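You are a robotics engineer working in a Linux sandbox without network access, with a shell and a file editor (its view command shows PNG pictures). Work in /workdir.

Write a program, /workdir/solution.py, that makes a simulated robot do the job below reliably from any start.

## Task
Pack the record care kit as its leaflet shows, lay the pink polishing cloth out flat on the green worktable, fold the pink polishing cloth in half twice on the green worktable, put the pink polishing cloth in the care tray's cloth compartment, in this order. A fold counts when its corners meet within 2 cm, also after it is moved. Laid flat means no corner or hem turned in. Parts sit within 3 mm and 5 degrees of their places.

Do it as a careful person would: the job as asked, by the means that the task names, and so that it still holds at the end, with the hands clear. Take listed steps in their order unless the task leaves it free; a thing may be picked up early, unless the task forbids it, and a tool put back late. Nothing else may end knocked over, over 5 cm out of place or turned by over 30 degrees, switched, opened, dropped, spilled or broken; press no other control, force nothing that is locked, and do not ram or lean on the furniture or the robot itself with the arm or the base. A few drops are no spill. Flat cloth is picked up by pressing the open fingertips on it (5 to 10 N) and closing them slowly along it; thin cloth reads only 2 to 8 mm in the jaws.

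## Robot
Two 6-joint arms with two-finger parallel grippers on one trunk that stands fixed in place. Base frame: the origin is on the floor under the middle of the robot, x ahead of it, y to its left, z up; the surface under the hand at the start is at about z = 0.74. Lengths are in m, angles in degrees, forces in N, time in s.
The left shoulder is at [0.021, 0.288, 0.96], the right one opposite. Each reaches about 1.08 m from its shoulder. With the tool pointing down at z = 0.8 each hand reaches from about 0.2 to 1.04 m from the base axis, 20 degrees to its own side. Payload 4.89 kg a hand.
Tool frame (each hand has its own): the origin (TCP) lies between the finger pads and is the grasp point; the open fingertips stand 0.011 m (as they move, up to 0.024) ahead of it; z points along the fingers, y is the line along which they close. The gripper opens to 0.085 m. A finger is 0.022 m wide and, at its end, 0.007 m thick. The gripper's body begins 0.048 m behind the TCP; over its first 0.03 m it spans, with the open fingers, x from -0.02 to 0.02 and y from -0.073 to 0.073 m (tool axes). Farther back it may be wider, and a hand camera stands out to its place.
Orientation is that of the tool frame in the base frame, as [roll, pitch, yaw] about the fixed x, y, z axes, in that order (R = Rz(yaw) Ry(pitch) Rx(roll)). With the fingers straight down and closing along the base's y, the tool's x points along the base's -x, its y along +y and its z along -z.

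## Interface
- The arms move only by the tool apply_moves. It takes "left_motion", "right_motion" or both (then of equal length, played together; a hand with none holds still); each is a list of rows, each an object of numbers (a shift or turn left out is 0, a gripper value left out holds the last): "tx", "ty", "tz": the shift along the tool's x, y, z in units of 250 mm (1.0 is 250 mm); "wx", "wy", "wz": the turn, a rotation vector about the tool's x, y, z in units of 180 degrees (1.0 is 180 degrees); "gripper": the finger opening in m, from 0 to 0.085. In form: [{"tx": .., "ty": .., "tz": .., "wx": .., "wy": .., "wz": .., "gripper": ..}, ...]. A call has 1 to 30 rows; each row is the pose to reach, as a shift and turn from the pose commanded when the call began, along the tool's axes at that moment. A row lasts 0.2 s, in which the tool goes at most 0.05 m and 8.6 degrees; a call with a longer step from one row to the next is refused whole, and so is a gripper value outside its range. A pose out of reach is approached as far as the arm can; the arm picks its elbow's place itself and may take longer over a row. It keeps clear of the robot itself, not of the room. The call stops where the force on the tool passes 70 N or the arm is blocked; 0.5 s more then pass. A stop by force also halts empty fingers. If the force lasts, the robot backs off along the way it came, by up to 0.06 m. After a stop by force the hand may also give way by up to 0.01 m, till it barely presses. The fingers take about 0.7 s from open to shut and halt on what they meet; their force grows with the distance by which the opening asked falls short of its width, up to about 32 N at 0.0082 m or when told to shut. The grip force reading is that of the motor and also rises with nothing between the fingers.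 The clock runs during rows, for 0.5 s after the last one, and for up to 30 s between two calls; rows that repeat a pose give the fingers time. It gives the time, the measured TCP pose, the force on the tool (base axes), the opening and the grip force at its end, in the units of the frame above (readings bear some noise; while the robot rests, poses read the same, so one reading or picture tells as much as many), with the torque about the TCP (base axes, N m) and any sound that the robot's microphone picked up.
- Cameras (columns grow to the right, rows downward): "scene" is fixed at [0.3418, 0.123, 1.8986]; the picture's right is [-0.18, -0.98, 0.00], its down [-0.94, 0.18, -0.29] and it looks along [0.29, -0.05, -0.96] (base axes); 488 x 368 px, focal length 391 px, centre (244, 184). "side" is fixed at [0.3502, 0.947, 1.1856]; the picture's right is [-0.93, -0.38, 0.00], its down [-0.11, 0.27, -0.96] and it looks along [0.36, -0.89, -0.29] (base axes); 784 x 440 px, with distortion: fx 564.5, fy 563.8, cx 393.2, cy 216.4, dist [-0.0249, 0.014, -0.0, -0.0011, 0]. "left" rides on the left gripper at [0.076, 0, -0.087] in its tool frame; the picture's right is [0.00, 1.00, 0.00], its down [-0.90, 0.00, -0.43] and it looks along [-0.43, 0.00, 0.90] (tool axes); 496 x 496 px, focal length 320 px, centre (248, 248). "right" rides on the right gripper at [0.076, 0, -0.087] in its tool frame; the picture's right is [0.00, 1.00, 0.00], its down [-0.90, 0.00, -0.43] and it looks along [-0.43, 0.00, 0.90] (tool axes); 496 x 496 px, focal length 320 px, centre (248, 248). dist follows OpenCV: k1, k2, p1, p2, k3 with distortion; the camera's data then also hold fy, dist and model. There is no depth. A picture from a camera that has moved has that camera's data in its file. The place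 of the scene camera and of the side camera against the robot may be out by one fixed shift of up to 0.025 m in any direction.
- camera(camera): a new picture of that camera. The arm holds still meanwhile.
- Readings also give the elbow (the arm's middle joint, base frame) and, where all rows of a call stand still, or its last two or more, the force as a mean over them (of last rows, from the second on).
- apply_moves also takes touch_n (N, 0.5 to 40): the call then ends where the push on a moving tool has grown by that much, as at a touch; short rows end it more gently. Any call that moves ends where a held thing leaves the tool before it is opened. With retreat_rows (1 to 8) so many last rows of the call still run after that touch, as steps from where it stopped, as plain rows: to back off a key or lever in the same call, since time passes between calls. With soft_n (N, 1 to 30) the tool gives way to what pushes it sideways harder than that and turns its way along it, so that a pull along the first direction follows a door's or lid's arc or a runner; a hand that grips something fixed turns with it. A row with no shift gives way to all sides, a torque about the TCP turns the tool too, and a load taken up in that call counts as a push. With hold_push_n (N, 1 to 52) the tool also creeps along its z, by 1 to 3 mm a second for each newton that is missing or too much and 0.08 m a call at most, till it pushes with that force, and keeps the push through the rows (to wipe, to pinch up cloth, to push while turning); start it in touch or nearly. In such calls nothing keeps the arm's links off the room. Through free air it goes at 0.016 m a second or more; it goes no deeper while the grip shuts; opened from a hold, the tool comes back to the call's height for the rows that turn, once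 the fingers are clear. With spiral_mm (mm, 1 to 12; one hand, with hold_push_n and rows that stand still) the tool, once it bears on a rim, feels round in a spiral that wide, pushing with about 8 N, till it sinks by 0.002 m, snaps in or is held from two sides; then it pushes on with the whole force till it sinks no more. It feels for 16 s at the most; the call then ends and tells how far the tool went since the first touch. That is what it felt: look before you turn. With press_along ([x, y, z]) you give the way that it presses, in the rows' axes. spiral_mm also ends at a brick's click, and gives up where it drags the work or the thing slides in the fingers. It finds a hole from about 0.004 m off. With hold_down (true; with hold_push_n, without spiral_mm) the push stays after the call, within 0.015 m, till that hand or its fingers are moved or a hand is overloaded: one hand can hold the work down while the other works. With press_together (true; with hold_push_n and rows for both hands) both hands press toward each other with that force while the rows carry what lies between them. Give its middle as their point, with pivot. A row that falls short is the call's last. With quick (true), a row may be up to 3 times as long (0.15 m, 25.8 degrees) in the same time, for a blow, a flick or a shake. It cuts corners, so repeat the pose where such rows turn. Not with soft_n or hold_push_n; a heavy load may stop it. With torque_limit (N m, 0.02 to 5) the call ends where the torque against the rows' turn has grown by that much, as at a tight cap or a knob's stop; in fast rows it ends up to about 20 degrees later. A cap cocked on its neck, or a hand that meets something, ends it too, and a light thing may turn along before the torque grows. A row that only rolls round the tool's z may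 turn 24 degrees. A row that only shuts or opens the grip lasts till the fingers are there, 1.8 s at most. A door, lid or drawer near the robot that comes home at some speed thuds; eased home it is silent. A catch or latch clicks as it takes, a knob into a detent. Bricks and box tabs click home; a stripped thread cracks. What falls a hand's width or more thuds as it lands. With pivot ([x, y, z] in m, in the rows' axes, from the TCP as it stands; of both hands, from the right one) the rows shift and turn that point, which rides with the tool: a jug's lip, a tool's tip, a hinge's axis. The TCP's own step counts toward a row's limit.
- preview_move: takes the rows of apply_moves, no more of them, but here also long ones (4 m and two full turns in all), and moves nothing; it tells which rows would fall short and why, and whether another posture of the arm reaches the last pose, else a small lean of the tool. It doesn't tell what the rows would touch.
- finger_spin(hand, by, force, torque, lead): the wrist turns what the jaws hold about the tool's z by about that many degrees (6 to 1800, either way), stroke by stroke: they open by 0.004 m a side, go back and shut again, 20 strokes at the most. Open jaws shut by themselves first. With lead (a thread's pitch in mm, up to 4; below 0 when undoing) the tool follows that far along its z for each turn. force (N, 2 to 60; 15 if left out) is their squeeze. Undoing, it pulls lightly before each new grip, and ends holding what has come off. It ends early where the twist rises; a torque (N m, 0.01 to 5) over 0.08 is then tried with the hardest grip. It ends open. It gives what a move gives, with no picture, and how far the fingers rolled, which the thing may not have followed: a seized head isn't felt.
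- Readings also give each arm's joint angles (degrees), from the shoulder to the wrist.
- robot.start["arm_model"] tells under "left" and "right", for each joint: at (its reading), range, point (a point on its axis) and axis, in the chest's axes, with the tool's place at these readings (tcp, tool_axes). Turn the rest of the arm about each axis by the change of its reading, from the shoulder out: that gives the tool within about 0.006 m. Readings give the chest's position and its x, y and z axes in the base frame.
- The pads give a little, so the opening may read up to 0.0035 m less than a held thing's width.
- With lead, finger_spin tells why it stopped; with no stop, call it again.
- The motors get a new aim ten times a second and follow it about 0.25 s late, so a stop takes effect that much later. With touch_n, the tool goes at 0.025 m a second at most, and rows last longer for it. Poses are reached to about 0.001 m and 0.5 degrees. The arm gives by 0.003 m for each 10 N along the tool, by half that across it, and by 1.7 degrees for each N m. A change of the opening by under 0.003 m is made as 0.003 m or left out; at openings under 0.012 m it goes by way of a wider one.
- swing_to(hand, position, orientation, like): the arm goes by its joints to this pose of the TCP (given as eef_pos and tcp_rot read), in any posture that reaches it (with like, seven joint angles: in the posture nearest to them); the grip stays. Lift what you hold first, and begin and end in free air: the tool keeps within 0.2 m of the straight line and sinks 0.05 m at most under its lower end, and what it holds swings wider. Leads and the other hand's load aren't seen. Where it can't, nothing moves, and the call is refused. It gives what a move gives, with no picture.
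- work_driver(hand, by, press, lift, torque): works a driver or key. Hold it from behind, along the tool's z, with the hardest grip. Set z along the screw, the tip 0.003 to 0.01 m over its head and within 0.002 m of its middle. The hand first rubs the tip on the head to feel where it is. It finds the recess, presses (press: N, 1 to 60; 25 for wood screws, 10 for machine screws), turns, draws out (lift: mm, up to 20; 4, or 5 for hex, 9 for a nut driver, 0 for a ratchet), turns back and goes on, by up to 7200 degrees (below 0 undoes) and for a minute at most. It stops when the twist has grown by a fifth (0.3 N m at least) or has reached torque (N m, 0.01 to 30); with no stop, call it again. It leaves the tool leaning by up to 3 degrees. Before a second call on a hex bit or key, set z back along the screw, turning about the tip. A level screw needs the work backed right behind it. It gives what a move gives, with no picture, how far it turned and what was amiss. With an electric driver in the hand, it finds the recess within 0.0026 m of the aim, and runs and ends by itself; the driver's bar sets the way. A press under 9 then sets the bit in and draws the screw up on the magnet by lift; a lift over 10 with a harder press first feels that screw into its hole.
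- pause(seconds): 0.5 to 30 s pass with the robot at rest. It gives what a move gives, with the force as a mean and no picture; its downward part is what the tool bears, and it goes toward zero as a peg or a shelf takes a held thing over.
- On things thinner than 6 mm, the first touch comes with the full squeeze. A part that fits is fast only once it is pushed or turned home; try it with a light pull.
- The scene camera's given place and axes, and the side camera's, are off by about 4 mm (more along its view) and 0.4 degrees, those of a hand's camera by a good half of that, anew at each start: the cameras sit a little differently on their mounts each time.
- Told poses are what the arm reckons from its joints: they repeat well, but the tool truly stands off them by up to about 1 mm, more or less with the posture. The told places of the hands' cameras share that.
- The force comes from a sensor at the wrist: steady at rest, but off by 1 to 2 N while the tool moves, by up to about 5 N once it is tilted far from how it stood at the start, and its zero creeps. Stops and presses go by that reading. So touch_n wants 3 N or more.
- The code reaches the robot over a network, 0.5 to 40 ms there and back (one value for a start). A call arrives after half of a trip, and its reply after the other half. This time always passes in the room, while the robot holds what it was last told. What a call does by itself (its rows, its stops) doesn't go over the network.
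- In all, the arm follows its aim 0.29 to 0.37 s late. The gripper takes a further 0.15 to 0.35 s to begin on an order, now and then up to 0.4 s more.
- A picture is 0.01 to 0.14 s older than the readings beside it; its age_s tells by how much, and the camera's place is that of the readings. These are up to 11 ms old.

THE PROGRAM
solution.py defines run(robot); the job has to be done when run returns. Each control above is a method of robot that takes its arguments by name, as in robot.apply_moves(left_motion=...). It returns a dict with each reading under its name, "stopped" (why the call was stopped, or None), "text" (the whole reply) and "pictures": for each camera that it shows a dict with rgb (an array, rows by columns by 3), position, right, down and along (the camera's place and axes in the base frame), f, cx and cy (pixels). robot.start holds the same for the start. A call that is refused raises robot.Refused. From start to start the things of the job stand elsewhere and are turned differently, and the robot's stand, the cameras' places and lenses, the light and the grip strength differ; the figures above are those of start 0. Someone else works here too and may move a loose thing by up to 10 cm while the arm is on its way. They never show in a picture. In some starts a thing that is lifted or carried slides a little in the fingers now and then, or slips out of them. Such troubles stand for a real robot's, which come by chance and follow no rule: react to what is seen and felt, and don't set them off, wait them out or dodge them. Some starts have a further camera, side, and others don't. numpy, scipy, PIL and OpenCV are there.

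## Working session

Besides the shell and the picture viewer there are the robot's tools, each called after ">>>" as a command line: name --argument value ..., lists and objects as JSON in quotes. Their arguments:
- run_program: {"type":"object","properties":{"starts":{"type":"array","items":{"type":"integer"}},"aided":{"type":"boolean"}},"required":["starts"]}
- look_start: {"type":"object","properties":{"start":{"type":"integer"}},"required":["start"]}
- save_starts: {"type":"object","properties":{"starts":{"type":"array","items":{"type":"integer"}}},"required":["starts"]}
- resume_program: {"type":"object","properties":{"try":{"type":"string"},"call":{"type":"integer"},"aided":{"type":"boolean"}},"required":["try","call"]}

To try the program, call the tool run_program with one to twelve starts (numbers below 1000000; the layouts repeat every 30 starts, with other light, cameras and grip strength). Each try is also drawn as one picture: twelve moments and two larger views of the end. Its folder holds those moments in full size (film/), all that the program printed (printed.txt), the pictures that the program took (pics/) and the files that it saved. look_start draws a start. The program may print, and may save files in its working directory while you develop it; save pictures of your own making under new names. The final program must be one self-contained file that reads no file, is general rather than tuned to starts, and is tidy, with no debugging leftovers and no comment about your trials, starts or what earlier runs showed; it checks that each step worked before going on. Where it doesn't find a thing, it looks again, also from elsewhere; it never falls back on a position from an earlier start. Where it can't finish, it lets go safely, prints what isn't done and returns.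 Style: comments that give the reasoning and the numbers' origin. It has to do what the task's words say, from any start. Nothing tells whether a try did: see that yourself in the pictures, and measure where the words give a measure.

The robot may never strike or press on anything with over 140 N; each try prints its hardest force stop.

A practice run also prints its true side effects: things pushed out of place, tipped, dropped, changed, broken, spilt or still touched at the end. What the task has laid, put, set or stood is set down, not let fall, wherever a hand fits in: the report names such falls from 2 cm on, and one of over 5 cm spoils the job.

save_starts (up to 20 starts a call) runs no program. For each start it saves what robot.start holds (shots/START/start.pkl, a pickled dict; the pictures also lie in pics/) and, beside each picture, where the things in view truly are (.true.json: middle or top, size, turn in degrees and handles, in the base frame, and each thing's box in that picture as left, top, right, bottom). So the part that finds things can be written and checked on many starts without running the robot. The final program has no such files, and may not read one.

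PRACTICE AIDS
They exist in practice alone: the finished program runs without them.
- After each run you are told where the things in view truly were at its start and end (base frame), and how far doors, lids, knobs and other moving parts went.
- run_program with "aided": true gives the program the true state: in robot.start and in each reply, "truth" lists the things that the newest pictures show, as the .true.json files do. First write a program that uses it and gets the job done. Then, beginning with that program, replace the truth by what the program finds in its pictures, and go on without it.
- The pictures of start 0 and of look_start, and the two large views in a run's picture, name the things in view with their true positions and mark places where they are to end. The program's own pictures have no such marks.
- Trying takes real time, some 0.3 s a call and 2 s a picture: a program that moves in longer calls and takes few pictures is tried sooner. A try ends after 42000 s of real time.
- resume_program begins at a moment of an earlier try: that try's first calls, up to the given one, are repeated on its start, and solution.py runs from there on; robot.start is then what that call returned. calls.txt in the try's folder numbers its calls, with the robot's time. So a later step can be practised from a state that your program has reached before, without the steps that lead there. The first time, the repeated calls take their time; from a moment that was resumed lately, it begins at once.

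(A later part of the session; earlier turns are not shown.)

```bash
cd /workdir && wc -l src/*.py && cat src/66_fold.py
```

```text
    94 src/00_head.py
   151 src/10_arms.py
    55 src/18_colour.py
   157 src/20_view.py
    36 src/25_kit.py
   124 src/30_shape.py
    30 src/32_parts.py
    32 src/40_fit.py
    94 src/42_tray.py
   185 src/44_search.py
   163 src/50_bench.py
   358 src/55_pack.py
   133 src/60_outline.py
   259 src/62_hands.py
   228 src/64_flatten.py
   158 src/66_fold.py
    34 src/90_run.py
  2291 total
# ------------------------------------------------------------------------------------------------
# Folding and stowing the cloth
# ------------------------------------------------------------------------------------------------

FOLD_OPENINGS = (0.046, 0.054, 0.040)   # narrower jaws raise no pleat, much wider ones a flat-topped one
STRIP_HEADING = 15                      # nearer to straight ahead, the two wrists would meet
HALF_HANG = 0.113                       # how far half the cloth hangs below the fingertips, less the pleat
LEAD = 30                               # the hands' lean into the way they go as they lay a fold down
LIP = 0.008                             # the first fold leaves the lower layer that much wider than the upper
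FIRMLY = True
END_PINCHES = ((0.021, 0.076), (0.026, 0.085))
STOW_REACH = 0.070                      # the held corners end this far along the compartment's diagonal
FOLD_TRIES = 5


def lies_folded(cloth, length):
    """Whether the outline is that of a neat fold, half the cloth's side wide and that long.

    A fold's bulge and the blur add some 5 mm to each span; layers that miss each other add their offset.
    """
    excess = cloth.spans() - [CLOTH_SIDE / 2, length]
    return (excess.min() > -0.015 and excess.max() < 0.018 and cloth.sides().min() > CLOTH_SIDE / 2 - 0.018
            and cloth.area > 0.9 * length * CLOTH_SIDE / 2)


class Folder(Flattener):
    """Folds the flat cloth twice and lays it into the tray."""

    def lay_doubled(self, heading, new_heading, way, end, drag):
        """Lift the cloth by the two ends of the fold to be, turn it, and lay it down with that fold at `end`.

        Its halves hang alike, so their corners meet without being aimed at. They flare by some 25 mm, which
        the lean and the drag take out of the half that comes to lie underneath.
        """
        tips = np.array([self.tip(hand)[:2] for hand in HANDS])
        middle, start, tracks = tips.mean(0), end - (HALF_HANG + drag) * way, {}
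        for hand, side in SIDES.items():
            tracks[hand] = []
            for share in np.linspace(0, 1, 6):
                turn = share * (new_heading - heading)
                point = middle + share * (start - middle) + side[1] * dist(*tips) / 2 * toward(heading + turn)
                tracks[hand].append(self.reaching(hand, level(point, TABLE_Z + HALF_HANG + 0.022),
                                                  self.yaw(hand) + turn, self.lean(hand) + share * LEAD * way))
        self.place = end - 0.06 * way
        if self.arms.move(step=0.03, settle=2, **tracks):
            self.drape(HANDS, way, trailing(HALF_HANG, drag), LEAD)

    def fold_once(self, cloth):
        """Double the cloth from the middles of its side hems, into a strip that points at the robot."""
        outs = {hand: cloth.axis(side) for hand, side in SIDES.items()}
        heading, way = bearing(outs["left"]), toward(STRIP_HEADING - 90)
        points = {hand: cloth.edge(out) - 0.010 * out + LIP / 2 * left_of(outs["left"]) for hand, out in outs.items()}
        if self.take(**{hand: self.pinches(hand, heading, [(points[hand], opening) for opening in FOLD_OPENINGS])
                        for hand in HANDS}):
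            self.lay_doubled(heading, STRIP_HEADING, way, self.spot + 0.05 * way, drag=0.075)
        self.let_go(*HANDS)

    def fold_twice(self, cloth):
        """Double the strip from the middles of its long sides: its fold on the right, its hems on the left.

        A pinch is sure only of the layer that it touches. So the left hand leans outward, till its pads bear
        on the lower layer's lip; the upper layer then rides on the pleat. The right one's pads overhang the fold.
        """
        out = cloth.axis(LEFT)
        heading, way = bearing(out), left_of(out)
        hems, fold = cloth.edge(out) - 0.008 * out, cloth.edge(-out) + 0.009 * out
        left = self.pinches("left", heading - 180, [(hems, opening) for opening in FOLD_OPENINGS], 9 * out)
        right = self.pinches("right", heading, [(fold, opening) for opening in FOLD_OPENINGS], -5 * out)
        if self.take(firmly=FIRMLY, left=left, right=right):
            self.lay_doubled(heading, heading, way, self.spot + 0.075 * way, drag=0.125)
        self.let_go(*HANDS)

    def plan_stowing(self, tip, out):
        """A hand, its pinches, its yaw and its turn, and the way along which it lays the cloth into the tray."""
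        ways = sorted(toward(bearing(self.bench.tray[:2, 0]) + 45 + 90 * np.arange(4)).T, key=lambda way: -way @ out)
        for hand, way in itertools.product(("right", "left"), ways):
            turn, end = wrap(bearing(way) - bearing(out)), self.bay + STOW_REACH * way
            for yaw in self.yaws_for(hand, tip, bearing(-out), end, turn):
                pinches = self.pinches(hand, yaw, [(tip - depth * out, opening) for depth, opening in END_PINCHES])
                if pinches and self.is_clear(hand, with_tip(level(end, POCKET_FLOOR + 0.008), yaw + turn), 0.045):
                    return hand, pinches, yaw, turn, way
        return None

    @property
    def bay(self):
        return apply(self.bench.tray, [CLOTH_BAY[0], 0, 0])[:2]

    def stow(self, cloth):
        """Take the folded cloth astride its four loose corners, which can't part then, and lay it into the tray."""
        out = unit(cloth.axis(AHEAD) + cloth.axis(LEFT))
        tip = cloth.quad()[(cloth.quad() @ out).argmax()]
        plan = self.plan_stowing(tip, out)
        if plan is None:
            return
        hand, pinches, yaw, turn, way = plan
        if self.take(**{hand: pinches}):
            # The corners rise on an arc about the far corner, so that the layers don't slide on one another.
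            path = [self.reaching(hand, level(tip - back * out, TABLE_Z + z), yaw)
                    for back, z in ((0.03, 0.06), (0.08, 0.14), (0.10, 0.23), (0.10, 0.29))]
            start = self.bay + (STOW_REACH - 0.19) * way
            # Hanging 0.165 m below the fingertips, the cloth has to pass the tall bottle.
            path += [self.reaching(hand, level(start, z), yaw + turn) for z in (TABLE_Z + 0.29, POCKET_FLOOR + 0.19)]
            if (self.arms.move(step=0.03, settle=2, **{hand: path})
                    and self.drape([hand], way, trailing(0.165, 0.025, low=0.008), ground=POCKET_FLOOR)):
                self.unpinch([hand], 0.045)
                self.let_go(hand)
                self.press_flat(hand, self.bay + (STOW_REACH - 0.015) * way)
                self.place = self.bay
                return
        self.let_go(hand)

    def press_flat(self, hand, point):
        """Press down the pleat that the pinch has left standing; it holds the corners apart."""
        over = with_tip(level(point, POCKET_FLOOR + 0.009), self.yaw(hand))
        if (self.arms.move(grip={hand: 0.0}, settle=4, **{hand: shifted(over, 0.055 * UP)})
                and self.arms.move(step=0.015, settle=1, **{hand: over})):
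            self.arms.play({hand: [self.arms.aim[hand]] * 8}, hold_push_n=LIGHT_PRESS)
        self.lift([hand], 0.05)

    def fold(self, cloth):
        """Fold the flat cloth twice; returns its outline, or None if a fold isn't neat."""
        for step, length, z in ((self.fold_once, CLOTH_SIDE, 0.002), (self.fold_twice, CLOTH_SIDE / 2, 0.004)):
            before = cloth.area
            for _ in range(3):
                step(cloth)
                cloth = self.see((0.34, 0.42, 0.48), TABLE_Z + z)
                if cloth.area < 0.95 * before:      # else the hands missed it, and it lies as it did
                    break
            if not lies_folded(cloth, length):
                return None
        return cloth

    def put_away(self, cloth):
        """Stow the folded cloth, and tell whether it then lies in its compartment, still folded."""
        for _ in range(3):
            self.bench.track_tray([self.view_of(self.bench.tray[:2, 3], 0.36)])
            self.stow(cloth)
            cloth = self.see((0.30, 0.40), POCKET_FLOOR + 0.004)
            if self.ground_at(cloth.middle) > TABLE_Z:
                break
            cloth = Outline.find(cloth.view, TABLE_Z + 0.004)
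            if not lies_folded(cloth, CLOTH_SIDE / 2):
                return False
        self.bench.track_tray([self.view_of(self.bench.tray[:2, 3], 0.36)])
        points = apply(inverse(self.bench.tray), np.insert(cloth.points, 2, 0, axis=1)) - [CLOTH_BAY[0], 0, 0]
        # Laying it down leaves a wave or two in it, so its outline is less even than on the table.
        return outside(CLOTH_BAY[1], points).max() < 0.002 and abs(cloth.spans() - CLOTH_SIDE / 2).max() < 0.027

    def finish(self):
        """Lay flat, fold and stow; whatever goes amiss on the way, the cloth is laid flat again."""
        self.survey()
        for _ in range(FOLD_TRIES):
            cloth = self.fold(self.lay_flat())
            if cloth and self.put_away(cloth):
                return
        raise GiveUp("the cloth does not lie neatly folded in its compartment")
```

```bash
cd /workdir && cat src/62_hands.py && cat src/90_run.py && cat dev/c3.py dev/c0.py
```

```text
# ------------------------------------------------------------------------------------------------
# Handling cloth
# ------------------------------------------------------------------------------------------------

AHEAD, LEFT = np.eye(2)
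SIDES = {"left": LEFT, "right": -LEFT}
ASIDE = {"left": tool([0.42, 0.62, 1.02]), "right": tool([0.45, -0.30, 1.02])}
# Pressed lightly, the closing pads gather only the layer that they touch; pressed firmly, the one under it too.
LIGHT_PRESS, FIRM_PRESS = 7.0, 18.0
GIVE = 0.00038                      # per newton: the arm's 0.3 mm, and a little for pads and cloth
FULL_STRETCH = 0.98                 # beyond this the elbow is so straight that moves fall short

# A way to take the cloth: the tool's pose with its fingertips on the ground, and the opening it starts from.
Pinch = collections.namedtuple("Pinch", "frame opening")


def level(vector, z=0.0):
    return np.array([*vector[:2], z])


def tip_of(frame):
    return apply(frame, [0, 0, fingertip(0.0)])


def with_tip(point, yaw=0.0, lean=(0.0, 0.0)):
    """Like tool(), but with the shut fingertips at the point."""
    frame = tool(np.zeros(3), yaw, lean)
    return shifted(frame, point - tip_of(frame))


def pinch_at(point, yaw, opening, lean, ground):
    rotation = tool(np.zeros(3), yaw, lean)[:3, :3]
    rise = abs(rotation[2, :2]) @ [0.011, opening / 2 + 0.007]
    return Pinch(pose(level(point, ground + rise) - rotation[:, 2] * fingertip(opening), rotation), opening)


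def trailing(length, drag, low=0.006):
    """Marks for laying down a cloth that hangs that far, and dragging it on by that much.

    A cloth dragged over the ground sags so that it spans about 1 - height^2 of its length. On that
    parabola it stays taut: its lower edge trails instead of being tucked under, and it doesn't arch.
    """
    return [(low + (length - low) * height, (length + drag - 0.012) * (1 - height ** 2))
            for height in np.linspace(1, 0, 11)] + [(low, length + drag)]


class ClothHands:
    """Looks at the cloth, takes it, lays it and lets it go."""

    def __init__(self, bench):
        self.bench, self.arms = bench, bench.arms
        self.plan = Plan((0.15, -0.30), (1.15, 0.80), 0.005)
        self.bare = None            # the cells of the plan where nothing but the cloth lies on the table
        self.far_x = None           # where the shelf begins
        self.spot = None            # the middle of the place where the cloth is laid out
        self.place = None           # where it was last seen or laid

    def rise(self):
        # An arm that is folded up close to the trunk only comes free forward.
        for ahead in (0.0, 0.06):
            low = {hand: at_height(shifted(frame, level(ahead * AHEAD)), SAFE_Z)
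                   for hand, frame in self.arms.aim.items() if frame[2, 3] < SAFE_Z - 0.005}
            if low:
                self.arms.move(**low)

    def aside(self, hand):
        """Out of the other hand's way and view. If that one bars the way, it goes first."""
        for mover in (hand, OTHER[hand], hand):
            if dist(self.arms.aim[hand][:3, 3], ASIDE[hand][:3, 3]) > 0.05:
                self.arms.travel(**{mover: ASIDE[mover]})

    def view_of(self, point, height, stances=(("right", 0), ("right", -115), ("left", 0), ("left", 90))):
        """A view from above by the first hand and yaw that reach; the right camera is the calibrated one."""
        for hand, yaw in stances:
            frame = overlook(point, height, yaw)
            if self.arms.stretch(hand, frame) < FULL_STRETCH:
                break
        self.rise()
        self.aside(OTHER[hand])
        self.arms.travel(grip={hand: WIDE_OPEN}, **{hand: frame})
        return self.bench.look(hand)

    def survey(self):
        """Map the bare table left of the tray, and choose a spot with room that both hands reach."""
        bare = np.zeros(self.plan.shape, bool)
        for point in ((0.55, 0.10), (0.70, 0.25), (0.66, 0.46)):
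            view = self.view_of(point, 0.46, [("left", 90)])
            image, seen = self.plan.straighten(view, np.maximum(view.odds("table"), pink_in(view)), TABLE_Z)
            bare |= seen & (image > 0.5)
            cloth = Outline.find(view)
            self.place = cloth.middle if cloth else self.place
        self.bare = ndimage.binary_opening(ndimage.binary_fill_holes(ndimage.binary_closing(bare, iterations=2)),
                                           iterations=3)
        if not self.bare.any():
            raise GiveUp("no bare table was found for the cloth")
        # The shelf overhangs the table's far edge by 50 mm.
        self.far_x = self.plan.points[self.bare][:, 0].max() - 0.06
        free = self.bare & (self.plan.points[..., 0] < self.far_x - 0.03)
        for part, frame in self.bench.places().items():
            # A hand's camera sticks out by 0.1 m, low enough to meet a bottle.
            free &= dist(self.plan.points, part.middle(frame)[:2]) > part.radius + 0.07 * (part.height > 0.05)
        room = ndimage.distance_transform_cdt(np.pad(free, 1))[1:-1, 1:-1] * self.plan.cell
        # 50 mm all round the flat cloth is enough. Of such places the one toward the right arm is taken.
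        merit = 10 * np.minimum(room, CLOTH_SIDE / 2 + 0.05) - dist(self.plan.points, [0.58, 0.0])
        self.spot = self.plan.place(np.unravel_index(merit.argmax(), merit.shape))

    def see(self, heights=(0.40, 0.44, 0.48), z=TABLE_Z + 0.002):
        """The cloth's whole outline. If it isn't where it was, the table is searched."""
        aims = [self.spot + shift for shift in ([0, 0], [0.15, 0.2], [-0.1, 0.2], [0, -0.3], [0, -0.6])]
        for aim in aims if self.place is None else [self.place] + aims:
            for height in heights:
                aim = np.array([np.clip(aim[0], 0.42, min(self.far_x - 0.12, 0.86)), aim[1]])
                cloth = Outline.find(self.view_of(aim, height), z)
                if cloth is None:
                    break
                aim = self.place = cloth.middle
                if cloth.real.all():
                    break
            if cloth is not None:
                return cloth
        raise GiveUp("the cloth was not found")

    def ground_at(self, point):
        """The height of what lies under the cloth there."""
        if outside(TRAY_SIZE, apply(inverse(self.bench.tray), level(point))) < 0:
            return POCKET_FLOOR
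        return TABLE_Z if self.plan.read(self.bare, point) > 0.5 else BOARD_Z

    def is_clear(self, hand, frame, opening):
        """Whether the arm reaches this pose, and the hand there is clear of all but the table and the cloth."""
        points = apply(frame, hand_points(opening)) + 0.005 * UP
        low = points[points[:, 2] < BOARD_Z, :2]
        return (self.arms.stretch(hand, frame) < FULL_STRETCH and dist(frame[:2, 3], self.arms.axis[hand]) > 0.29
                and all(self.plan.read(self.bare, point) > 0.5 for point in low[::5])
                and points[:, 0].max() < self.far_x and self.bench.clearance(points) > 0.003)

    def pinches(self, hand, yaw, ways, roll=(0.0, 0.0), ground=TABLE_Z):
        """A pinch for each (point, opening), leaning along the pads if reach or room ask for it; or None."""
        for lean in (0, 8, -8, 16, -16, 24, -24):
            pinches = [pinch_at(point, yaw, opening, roll + lean * toward(yaw), ground) for point, opening in ways]
            if all(self.is_clear(hand, *pinch) for pinch in pinches):
                return pinches
        return None

    def reaching(self, hand, point, yaw, lean=(0.0, 0.0)):
        """The pose with the fingertips at the point, leaning toward the arm's shoulder as far as its reach needs."""
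        for angle in range(0, 42, 2):
            frame = with_tip(point, yaw, lean + angle * unit(self.arms.axis[hand] - point[:2]))
            if self.arms.stretch(hand, frame) < FULL_STRETCH - 0.01:
                break
        return frame

    def yaws_for(self, hand, point, yaw, goal, turn):
        """Those of the jaws' two like yaws from which the wrist can go on to the goal, turning that much."""
        slack, slack_later = self.arms.slack_yaw(hand, point), self.arms.slack_yaw(hand, goal)
        options = slack + wrap(yaw + np.array([0, 180]) - slack)
        return [option for option in options
                if max(abs(option - slack), abs(option + turn - slack_later)) < WRIST_RANGE - 10]

    def tip(self, hand):
        return tip_of(self.arms.aim[hand])

    def yaw(self, hand):
        return self.arms.split(hand, self.arms.aim[hand])[1]

    def lean(self, hand):
        return -left_of(np.degrees(self.arms.split(hand, self.arms.aim[hand])[0][:2]))

    def holds(self, *hands):
        """Empty jaws shut to 0.4 mm or less; cloth keeps them 0.7 mm apart or more."""
        return all(0.0006 < self.arms.gap(hand) < 0.012 for hand in hands)

    def approach(self, **pinches):
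        """Bring the hands over these pinches; a hand that has none makes way."""
        self.rise()
        if len(pinches) == 1:
            self.aside(OTHER[next(iter(pinches))])
        else:
            # A hand that is over the cloth makes way first, so that the two come in from their own sides.
            self.arms.travel(**{hand: shifted(pinches[hand].frame, level(0.08 * SIDES[hand], 0.16)) for hand in HANDS})
        return self.arms.travel(grip={hand: pinch.opening for hand, pinch in pinches.items()},
                                **{hand: shifted(pinch.frame, 0.10 * UP) for hand, pinch in pinches.items()})

    def set_down(self, **pinches):
        """Lower the open fingertips till they all but touch."""
        def above(hand, height):
            return shifted(pinches[hand].frame, height * UP)

        return (self.arms.move(grip={hand: pinch.opening for hand, pinch in pinches.items()}, settle=2,
                               **{hand: above(hand, 0.03) for hand in pinches})
                and self.arms.play({hand: [above(hand, height) for height in (0.015, 0.006, 0.003, 0.003)]
                                    for hand in pinches}))

    def lift(self, hands, height):
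        return self.arms.move(settle=1, **{hand: shifted(self.arms.pose(hand), height * UP) for hand in hands})

    def press(self, hands, force):
        """Bear down steadily, by aiming as much lower as the arm gives. hold_push_n hunts at such forces."""
        for _ in range(3):
            missing = {hand: force - self.arms.force(hand)[2] for hand in hands}
            if max(map(abs, missing.values())) > 2.0:
                self.arms.play({hand: [shifted(self.arms.aim[hand], -GIVE * missing[hand] * UP)] * 3
                                for hand in hands}, sprung=True)

    def close(self, hands, firmly):
        """Press with the open fingertips, and close them in steps."""
        # Cloth that slides from under a finger ends the call, so it is taken up again where it stopped.
        for _ in range(3):
            if firmly:
                self.press(hands, FIRM_PRESS)
            steps = {hand: [None] * 3 + [gap * (gap > 0.012) for gap in np.linspace(self.arms.gap(hand), 0, 6)[1:]]
                     for hand in hands}
            self.arms.play({hand: [self.arms.aim[hand]] * 8 for hand in hands}, steps,
                           **{"sprung": True} if firmly else {"hold_push_n": LIGHT_PRESS})
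            if not self.arms.reply["stopped"]:
                break
        # Friction on the table may stall the fingers; they finish as the hand comes off it.
        self.lift(hands, 0.010)

    def take(self, firmly=False, **choices):
        """Each hand tries its list of pinches till it has cloth; tell whether all then have."""
        if not all(choices.values()) or not self.approach(**{hand: pinches[0] for hand, pinches in choices.items()}):
            return False
        for pinches in zip(*choices.values()):
            empty = {hand: pinch for hand, pinch in zip(choices, pinches) if not self.holds(hand)}
            if self.set_down(**empty):
                self.close(empty, firmly)
            if self.holds(*choices):
                return True
        return False

    def drape(self, hands, way, marks, lean=0.0, ground=TABLE_Z, **pace):
        """Lower what hangs from the hands while they move that way, so that it lies out behind them.

        The marks give the fingertips' height over the ground and the way they have gone by then.
        """
        tracks = {}
        for hand in hands:
            start, yaw, splay = self.tip(hand)[:2], self.yaw(hand), left_of(way) * (self.lean(hand) @ left_of(way))
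            tracks[hand] = [self.reaching(hand, level(start + way * run, ground + height), yaw, splay + lean * way)
                            for height, run in marks]
        return self.arms.move(**{"step": 0.035, **pace}, **tracks) and self.holds(*hands)

    def unpinch(self, hands, opening):
        """Open the fingers while they press, which draws the pinched pleat flat again."""
        openings = [None] * 3 + list(np.linspace(0.016, opening, 4))
        self.arms.play({hand: [backed_off(self.arms.aim[hand], fingertip(gap or 0.0) - fingertip(0.0)) for gap in openings]
                        for hand in hands}, {hand: openings for hand in hands}, hold_push_n=4.0)

    def let_go(self, *hands):
        """Open close over the ground, and draw the fingers out along their length."""
        for _ in range(4):
            heights = {hand: self.tip(hand)[2] - self.ground_at(self.tip(hand)[:2]) for hand in hands if self.holds(hand)}
            high = {hand: shifted(self.arms.aim[hand], (0.015 - height) * UP) for hand, height in heights.items() if height > 0.028}
            if high:
                self.arms.move(step=0.025, **high)
        self.arms.set_grip(**{hand: max(self.arms.gap(hand), 0.022) for hand in hands})
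        self.arms.move(step=0.025, **{hand: backed_off(self.arms.aim[hand], 0.05) for hand in hands})

# ------------------------------------------------------------------------------------------------
# The job
# ------------------------------------------------------------------------------------------------

def stand_clear(packer, folder):
    """Set down whatever is held, and take both hands up."""
    if packer.part is not None and packer.holding():
        try:
            packer.set_down()
        except GiveUp:
            # With no free place for it, the part goes down where the hand is.
            packer.arms.move(right=at_height(packer.arms.aim["right"], TABLE_Z), step=0.005, options={"touch_n": 4})
            packer.let_go(packer.width + RELEASE)
    holding = [hand for hand in HANDS if folder.holds(hand)]
    if holding and folder.bare is not None:
        folder.let_go(*holding)
    folder.rise()


def run(robot):
    bench = Bench(robot)
    packer, folder = Packer(bench), Folder(bench)
    undone = ["packing the kit", "laying the cloth flat, folding it and stowing it"]
    try:
        bench.take_stock()
        packer.pack_all()
        undone.pop(0)
        folder.finish()
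        undone = ["the last check of the kit"]
        packer.pack_all()
        print("The kit is packed, and the cloth lies folded twice in its compartment.")
    except (GiveUp, robot.Refused) as trouble:
        print(f"Stopped, because {trouble}. Not done: {'; '.join(undone)}.")
    stand_clear(packer, folder)
LIMIT[0] = 2300
_pf = Folder.press_flat
def pf(self, *a): SPY[0].camera('scene'); truth('before'); _pf(self, *a)
Folder.press_flat = pf
def body(r, f):
    global LIP, FIRMLY
    v = variant(4); LIP, FIRMLY = (0.007, 0.011)[v % 2], v >= 2
    log('VAR', LIP, FIRMLY)
    f.survey = lambda: None
    f.finish()
run = guarded(body)
def truth(tag):
    t = TRUTH.get('pink polishing cloth')
    if not t: return np.zeros((4, 3))
    C = np.array(t['own_corners']); d = lambda i, j: '%.0f' % (1000 * dist(C[i], C[j]))
    log('CLOTH', tag, *['%.0f,%.0f,%.0f' % tuple((c - [0, 0, TABLE_Z]) * 1000) for c in C], 'open', t['lies_open'], 'top %.0f' % (1000 * (t['top_z'] - TABLE_Z)), 'd', d(0, 1), d(1, 2), d(2, 3), d(3, 0), 'x', d(0, 2), d(1, 3)); LAST[:] = C; return C
LAST = np.zeros((4, 3))
def who(tip):
    d = dist(LAST[:, :2], tip); return '*%d' % d.argmin() if d.min() < 0.015 else '-'
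_see = ClothHands.see
def see(self, *a, **k):
    o = _see(self, *a, **k); C = truth('see'); q = o.quad()
    log('  OUT sides', (dist(q, np.roll(q, -1, 0)) * 1000).round(), 'span', (1000 * o.spans()).round(), 'area %.3f' % (o.area / CLOTH_SIDE ** 2), 'FLAT' * bool(lies_flat(o)), o.real.all(), *['%.0f,%.0f:%.2f%s' % (*c.tip * 1000, c.chance, who(c.tip)) for c in sorted(o.corners(), key=lambda c: -c.chance)[:5]])
    return o
ClothHands.see = see
_lg = ClothHands.let_go
def lg(self, *hands, **kw):
    SPY[0].camera('scene'); truth('letgo'); _lg(self, *hands, **kw)
ClothHands.let_go = lg
_dr = ClothHands.drape
def dr(self, hands, *a, **kw):
    SPY[0].camera('side' if 'side' in SPY[0].start.get('pictures', {'side': 1}) else 'scene'); truth('hanging')
    log('  GRIP', *['%s:%s/%.0f' % (h[0], dist(LAST, self.tip(h)).argmin(), 1000 * dist(LAST, self.tip(h)).min()) for h in hands], '%.0f' % (1000 * dist(*map(self.tip, HANDS))), a[0])
    return _dr(self, hands, *a, **kw)
ClothHands.drape = dr
_pi = ClothHands.close
def pi(self, hands, firmly):
    g = {h: self.arms.gap(h) for h in hands}; _pi(self, hands, firmly)
    if SPY[0].tag.startswith('fold_twice') and self.holds(*HANDS):
        self.lift(HANDS, 0.02); SPY[0].camera('left'); truth('taken')
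    log('  PINCH', *['%s %.0f,%.0f g%.0f lean%.0f -> %.1f;' % (h[0], *self.tip(h)[:2] * 1000, g[h] * 1000, np.hypot(*self.lean(h)), 1000 * self.arms.gap(h)) for h in hands])
ClothHands.close = pi
_su = ClothHands.survey
def su(self):
    _su(self); log('SPOT', self.spot, self.far_x, TRUTH.get('green worktable', {}).get('top'))
ClothHands.survey = su
trace(Flattener, 'smooth', 'spread', 'pull', 'draw', 'lay_flat', enter=True); trace(Folder, 'fold_once', 'fold_twice', 'stow', 'put_away', enter=True); trace(ClothHands, 'take', 'drape')

def prepare(robot):
    """Stock, the two parts left of the board, survey."""
    r = Spy(robot); SPY.append(r); bench = Bench(r)
    bench.take_stock(); _pickle.dump((bench.mount, bench.tray), open('mount.pkl', 'wb'))
    if not _os.environ.get('NOPACK'):
        packer = Packer(bench)
        for part in [p for p in KIT if TN[p.name].startswith(('silver', 'blue'))]:
            for k in range(1, 5):
                if part not in bench.packed and (part not in bench.loose or part.middle(bench.loose[part])[1] > bench.tray[1, 3] + 0.12 or k > 1): packer.pack(part, k)
    f = Folder(bench); f.survey(); return r, f
def variant(n, salt=0):
    import zlib
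    return zlib.crc32(repr((salt, SPY[0].start['pictures']['scene']['rgb'][::40, ::40].sum())).encode()) % n
def guarded(body):
    def run(robot):
        try: body(*prepare(robot)); log('DONE')
        except GiveUp as e: log('GIVEUP', e)
        except Exception:
            import traceback; log('CRASH', traceback.format_exc())
        SPY[0].camera('scene'); truth('end')
    return run
def cheat():
    """Corner chances and pairs from the truth."""
    def worth(self, c): return (1.0 if dist(LAST[:, :2], c.tip).min() < 0.009 else 0.3 if who(c.tip) != '-' else 0.05) * c.chance * 0.4 ** sum(dist(c.tip, p) < 0.04 for p in self.tried)
    Flattener.worth = worth
    old = Flattener.pairs
    def pairs(self, cloth, corners):
        odd = lambda a, b: (dist(LAST[:, :2], a.tip).argmin() - dist(LAST[:, :2], b.tip).argmin()) % 2
        return sorted([(w * (1 if odd(a, b) else 0.05), a, b) for w, a, b in old(self, cloth, corners)], key=lambda e: -e[0])
    Flattener.pairs = pairs
LIMIT = [4800]
_see2 = ClothHands.see
def see2(self, *a, **k):
    if _time.time() - SPY[0].t0 > LIMIT[0] and SPY[0].tag.startswith('lay_flat'):
        _see2(self, *a, **k); raise GiveUp('dev time')
    return _see2(self, *a, **k)
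ClothHands.see = see2
```

```bash
cd /workdir && ls -lt dev | head -70 && grep -l -i "valley\|fold_over" dev/*.py src_v0*/*.py; ls; ls tries 2>/dev/null | tail -100 | tr '\n' ' '
```

```text
total 416
-rw-r--r-- 1 agent agent   330 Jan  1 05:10 c3.py
-rw-r--r-- 1 agent agent  4266 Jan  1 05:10 c0.py
-rw-r--r-- 1 agent agent     0 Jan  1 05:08 log.txt
-rw-r--r-- 1 agent agent  1181 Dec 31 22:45 md.py
-rw-r--r-- 1 agent agent   813 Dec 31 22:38 h3.py
-rw-r--r-- 1 agent agent   934 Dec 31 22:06 r2.py
-rw-r--r-- 1 agent agent  7030 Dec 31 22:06 state2.py
-rw-r--r-- 1 agent agent  1054 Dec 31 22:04 zh.py
-rw-r--r-- 1 agent agent  1258 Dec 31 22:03 fp.py
-rw-r--r-- 1 agent agent   500 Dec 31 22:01 cq.py
-rw-r--r-- 1 agent agent  1284 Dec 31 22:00 de.py
-rw-r--r-- 1 agent agent  1096 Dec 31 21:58 gs.py
-rw-r--r-- 1 agent agent   862 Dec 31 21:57 zz.py
-rw-r--r-- 1 agent agent  2780 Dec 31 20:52 mock2.py
-rwxr-xr-x 1 agent agent   459 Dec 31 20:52 cl.sh
-rwxr-xr-x 1 agent agent   768 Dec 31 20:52 ov.sh
-rw-r--r-- 1 agent agent  1888 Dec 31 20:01 h2.py
-rw-r--r-- 1 agent agent  1581 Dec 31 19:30 h1.py
-rw-r--r-- 1 agent agent    79 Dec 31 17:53 c2.py
-rw-r--r-- 1 agent agent  1253 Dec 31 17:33 flat.py
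-rw-r--r-- 1 agent agent  1922 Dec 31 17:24 f3.py
-rw-r--r-- 1 agent agent   988 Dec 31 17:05 f4.py
-rwxr-xr-x 1 agent agent   226 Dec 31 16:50 rs.sh
-rw-r--r-- 1 agent agent   819 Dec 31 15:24 r1.py
-rw-r--r-- 1 agent agent   440 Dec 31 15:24 mkstate.py
-rw-r--r-- 1 agent agent  1175 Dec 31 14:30 f2.py
-rwxr-xr-x 1 agent agent   348 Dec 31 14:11 fl.sh
-rw-r--r-- 1 agent agent   683 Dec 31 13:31 f1.py
-rw-r--r-- 1 agent agent   480 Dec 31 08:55 mock3.py
-rw-r--r-- 1 agent agent 17017 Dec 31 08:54 state.py
-rw-r--r-- 1 agent agent  1104 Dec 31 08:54 r0.py
-rw-r--r-- 1 agent agent  3475 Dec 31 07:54 e2.py
-rw-r--r-- 1 agent agent  1151 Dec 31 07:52 zs.py
-rw-r--r-- 1 agent agent  3600 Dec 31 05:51 e1.py
-rw-r--r-- 1 agent agent   778 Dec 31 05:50 left.py
-rw-r--r-- 1 agent agent  1122 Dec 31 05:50 hang.py
-rw-r--r-- 1 agent agent  2881 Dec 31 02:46 c1.py
-rw-r--r-- 1 agent agent  2596 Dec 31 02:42 ch.py
-rw-r--r-- 1 agent agent  1491 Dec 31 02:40 cg.py
-rw-r--r-- 1 agent agent  3354 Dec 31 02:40 cf.py
-rw-r--r-- 1 agent agent  1957 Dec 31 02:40 cs.py
-rw-r--r-- 1 agent agent  1942 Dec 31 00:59 x12.py
-rw-r--r-- 1 agent agent  1512 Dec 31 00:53 x11.py
-rw-r--r-- 1 agent agent  2442 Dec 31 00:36 x10.py
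-rw-r--r-- 1 agent agent   567 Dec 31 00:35 crop.py
-rw-r--r-- 1 agent agent  1238 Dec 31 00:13 x9.py
-rw-r--r-- 1 agent agent  2024 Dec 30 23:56 x8.py
-rw-r--r-- 1 agent agent  2692 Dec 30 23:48 x6.py
-rw-r--r-- 1 agent agent  7742 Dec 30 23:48 cx.py
-rw-r--r-- 1 agent agent   454 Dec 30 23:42 x7.py
-rw-r--r-- 1 agent agent  2285 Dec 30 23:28 x5.py
-rw-r--r-- 1 agent agent  1084 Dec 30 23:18 x4.py
-rw-r--r-- 1 agent agent  1245 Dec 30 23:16 x3.py
-rw-r--r-- 1 agent agent  1155 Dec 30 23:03 x2.py
-rw-r--r-- 1 agent agent  1595 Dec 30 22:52 x1.py
-rw-r--r-- 1 agent agent   289 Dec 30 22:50 g11.py
-rw-r--r-- 1 agent agent  1365 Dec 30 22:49 g10.py
-rw-r--r-- 1 agent agent   442 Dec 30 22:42 g9.py
-rw-r--r-- 1 agent agent   970 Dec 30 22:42 p2.py
-rw-r--r-- 1 agent agent   658 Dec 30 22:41 g8.py
-rw-r--r-- 1 agent agent  1877 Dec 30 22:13 trace.py
-rwxr-xr-x 1 agent agent   466 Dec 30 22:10 res.sh
-rw-r--r-- 1 agent agent  1640 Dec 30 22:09 g7.py
-rw-r--r-- 1 agent agent  1630 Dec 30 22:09 p1.py
-rw-r--r-- 1 agent agent   546 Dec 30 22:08 g6.py
-rw-r--r-- 1 agent agent   565 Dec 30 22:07 g5.py
-rw-r--r-- 1 agent agent   779 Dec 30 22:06 g4.py
-rw-r--r-- 1 agent agent   576 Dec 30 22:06 g3.py
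-rw-r--r-- 1 agent agent  2331 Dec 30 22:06 lib.py
__pycache__
dev
log.txt
pics
runs
shots
solution.py
src
src_v034
src_v035
src_v037
src_v040
src_v046
src_v049
start0
t1.py
t2.py
```

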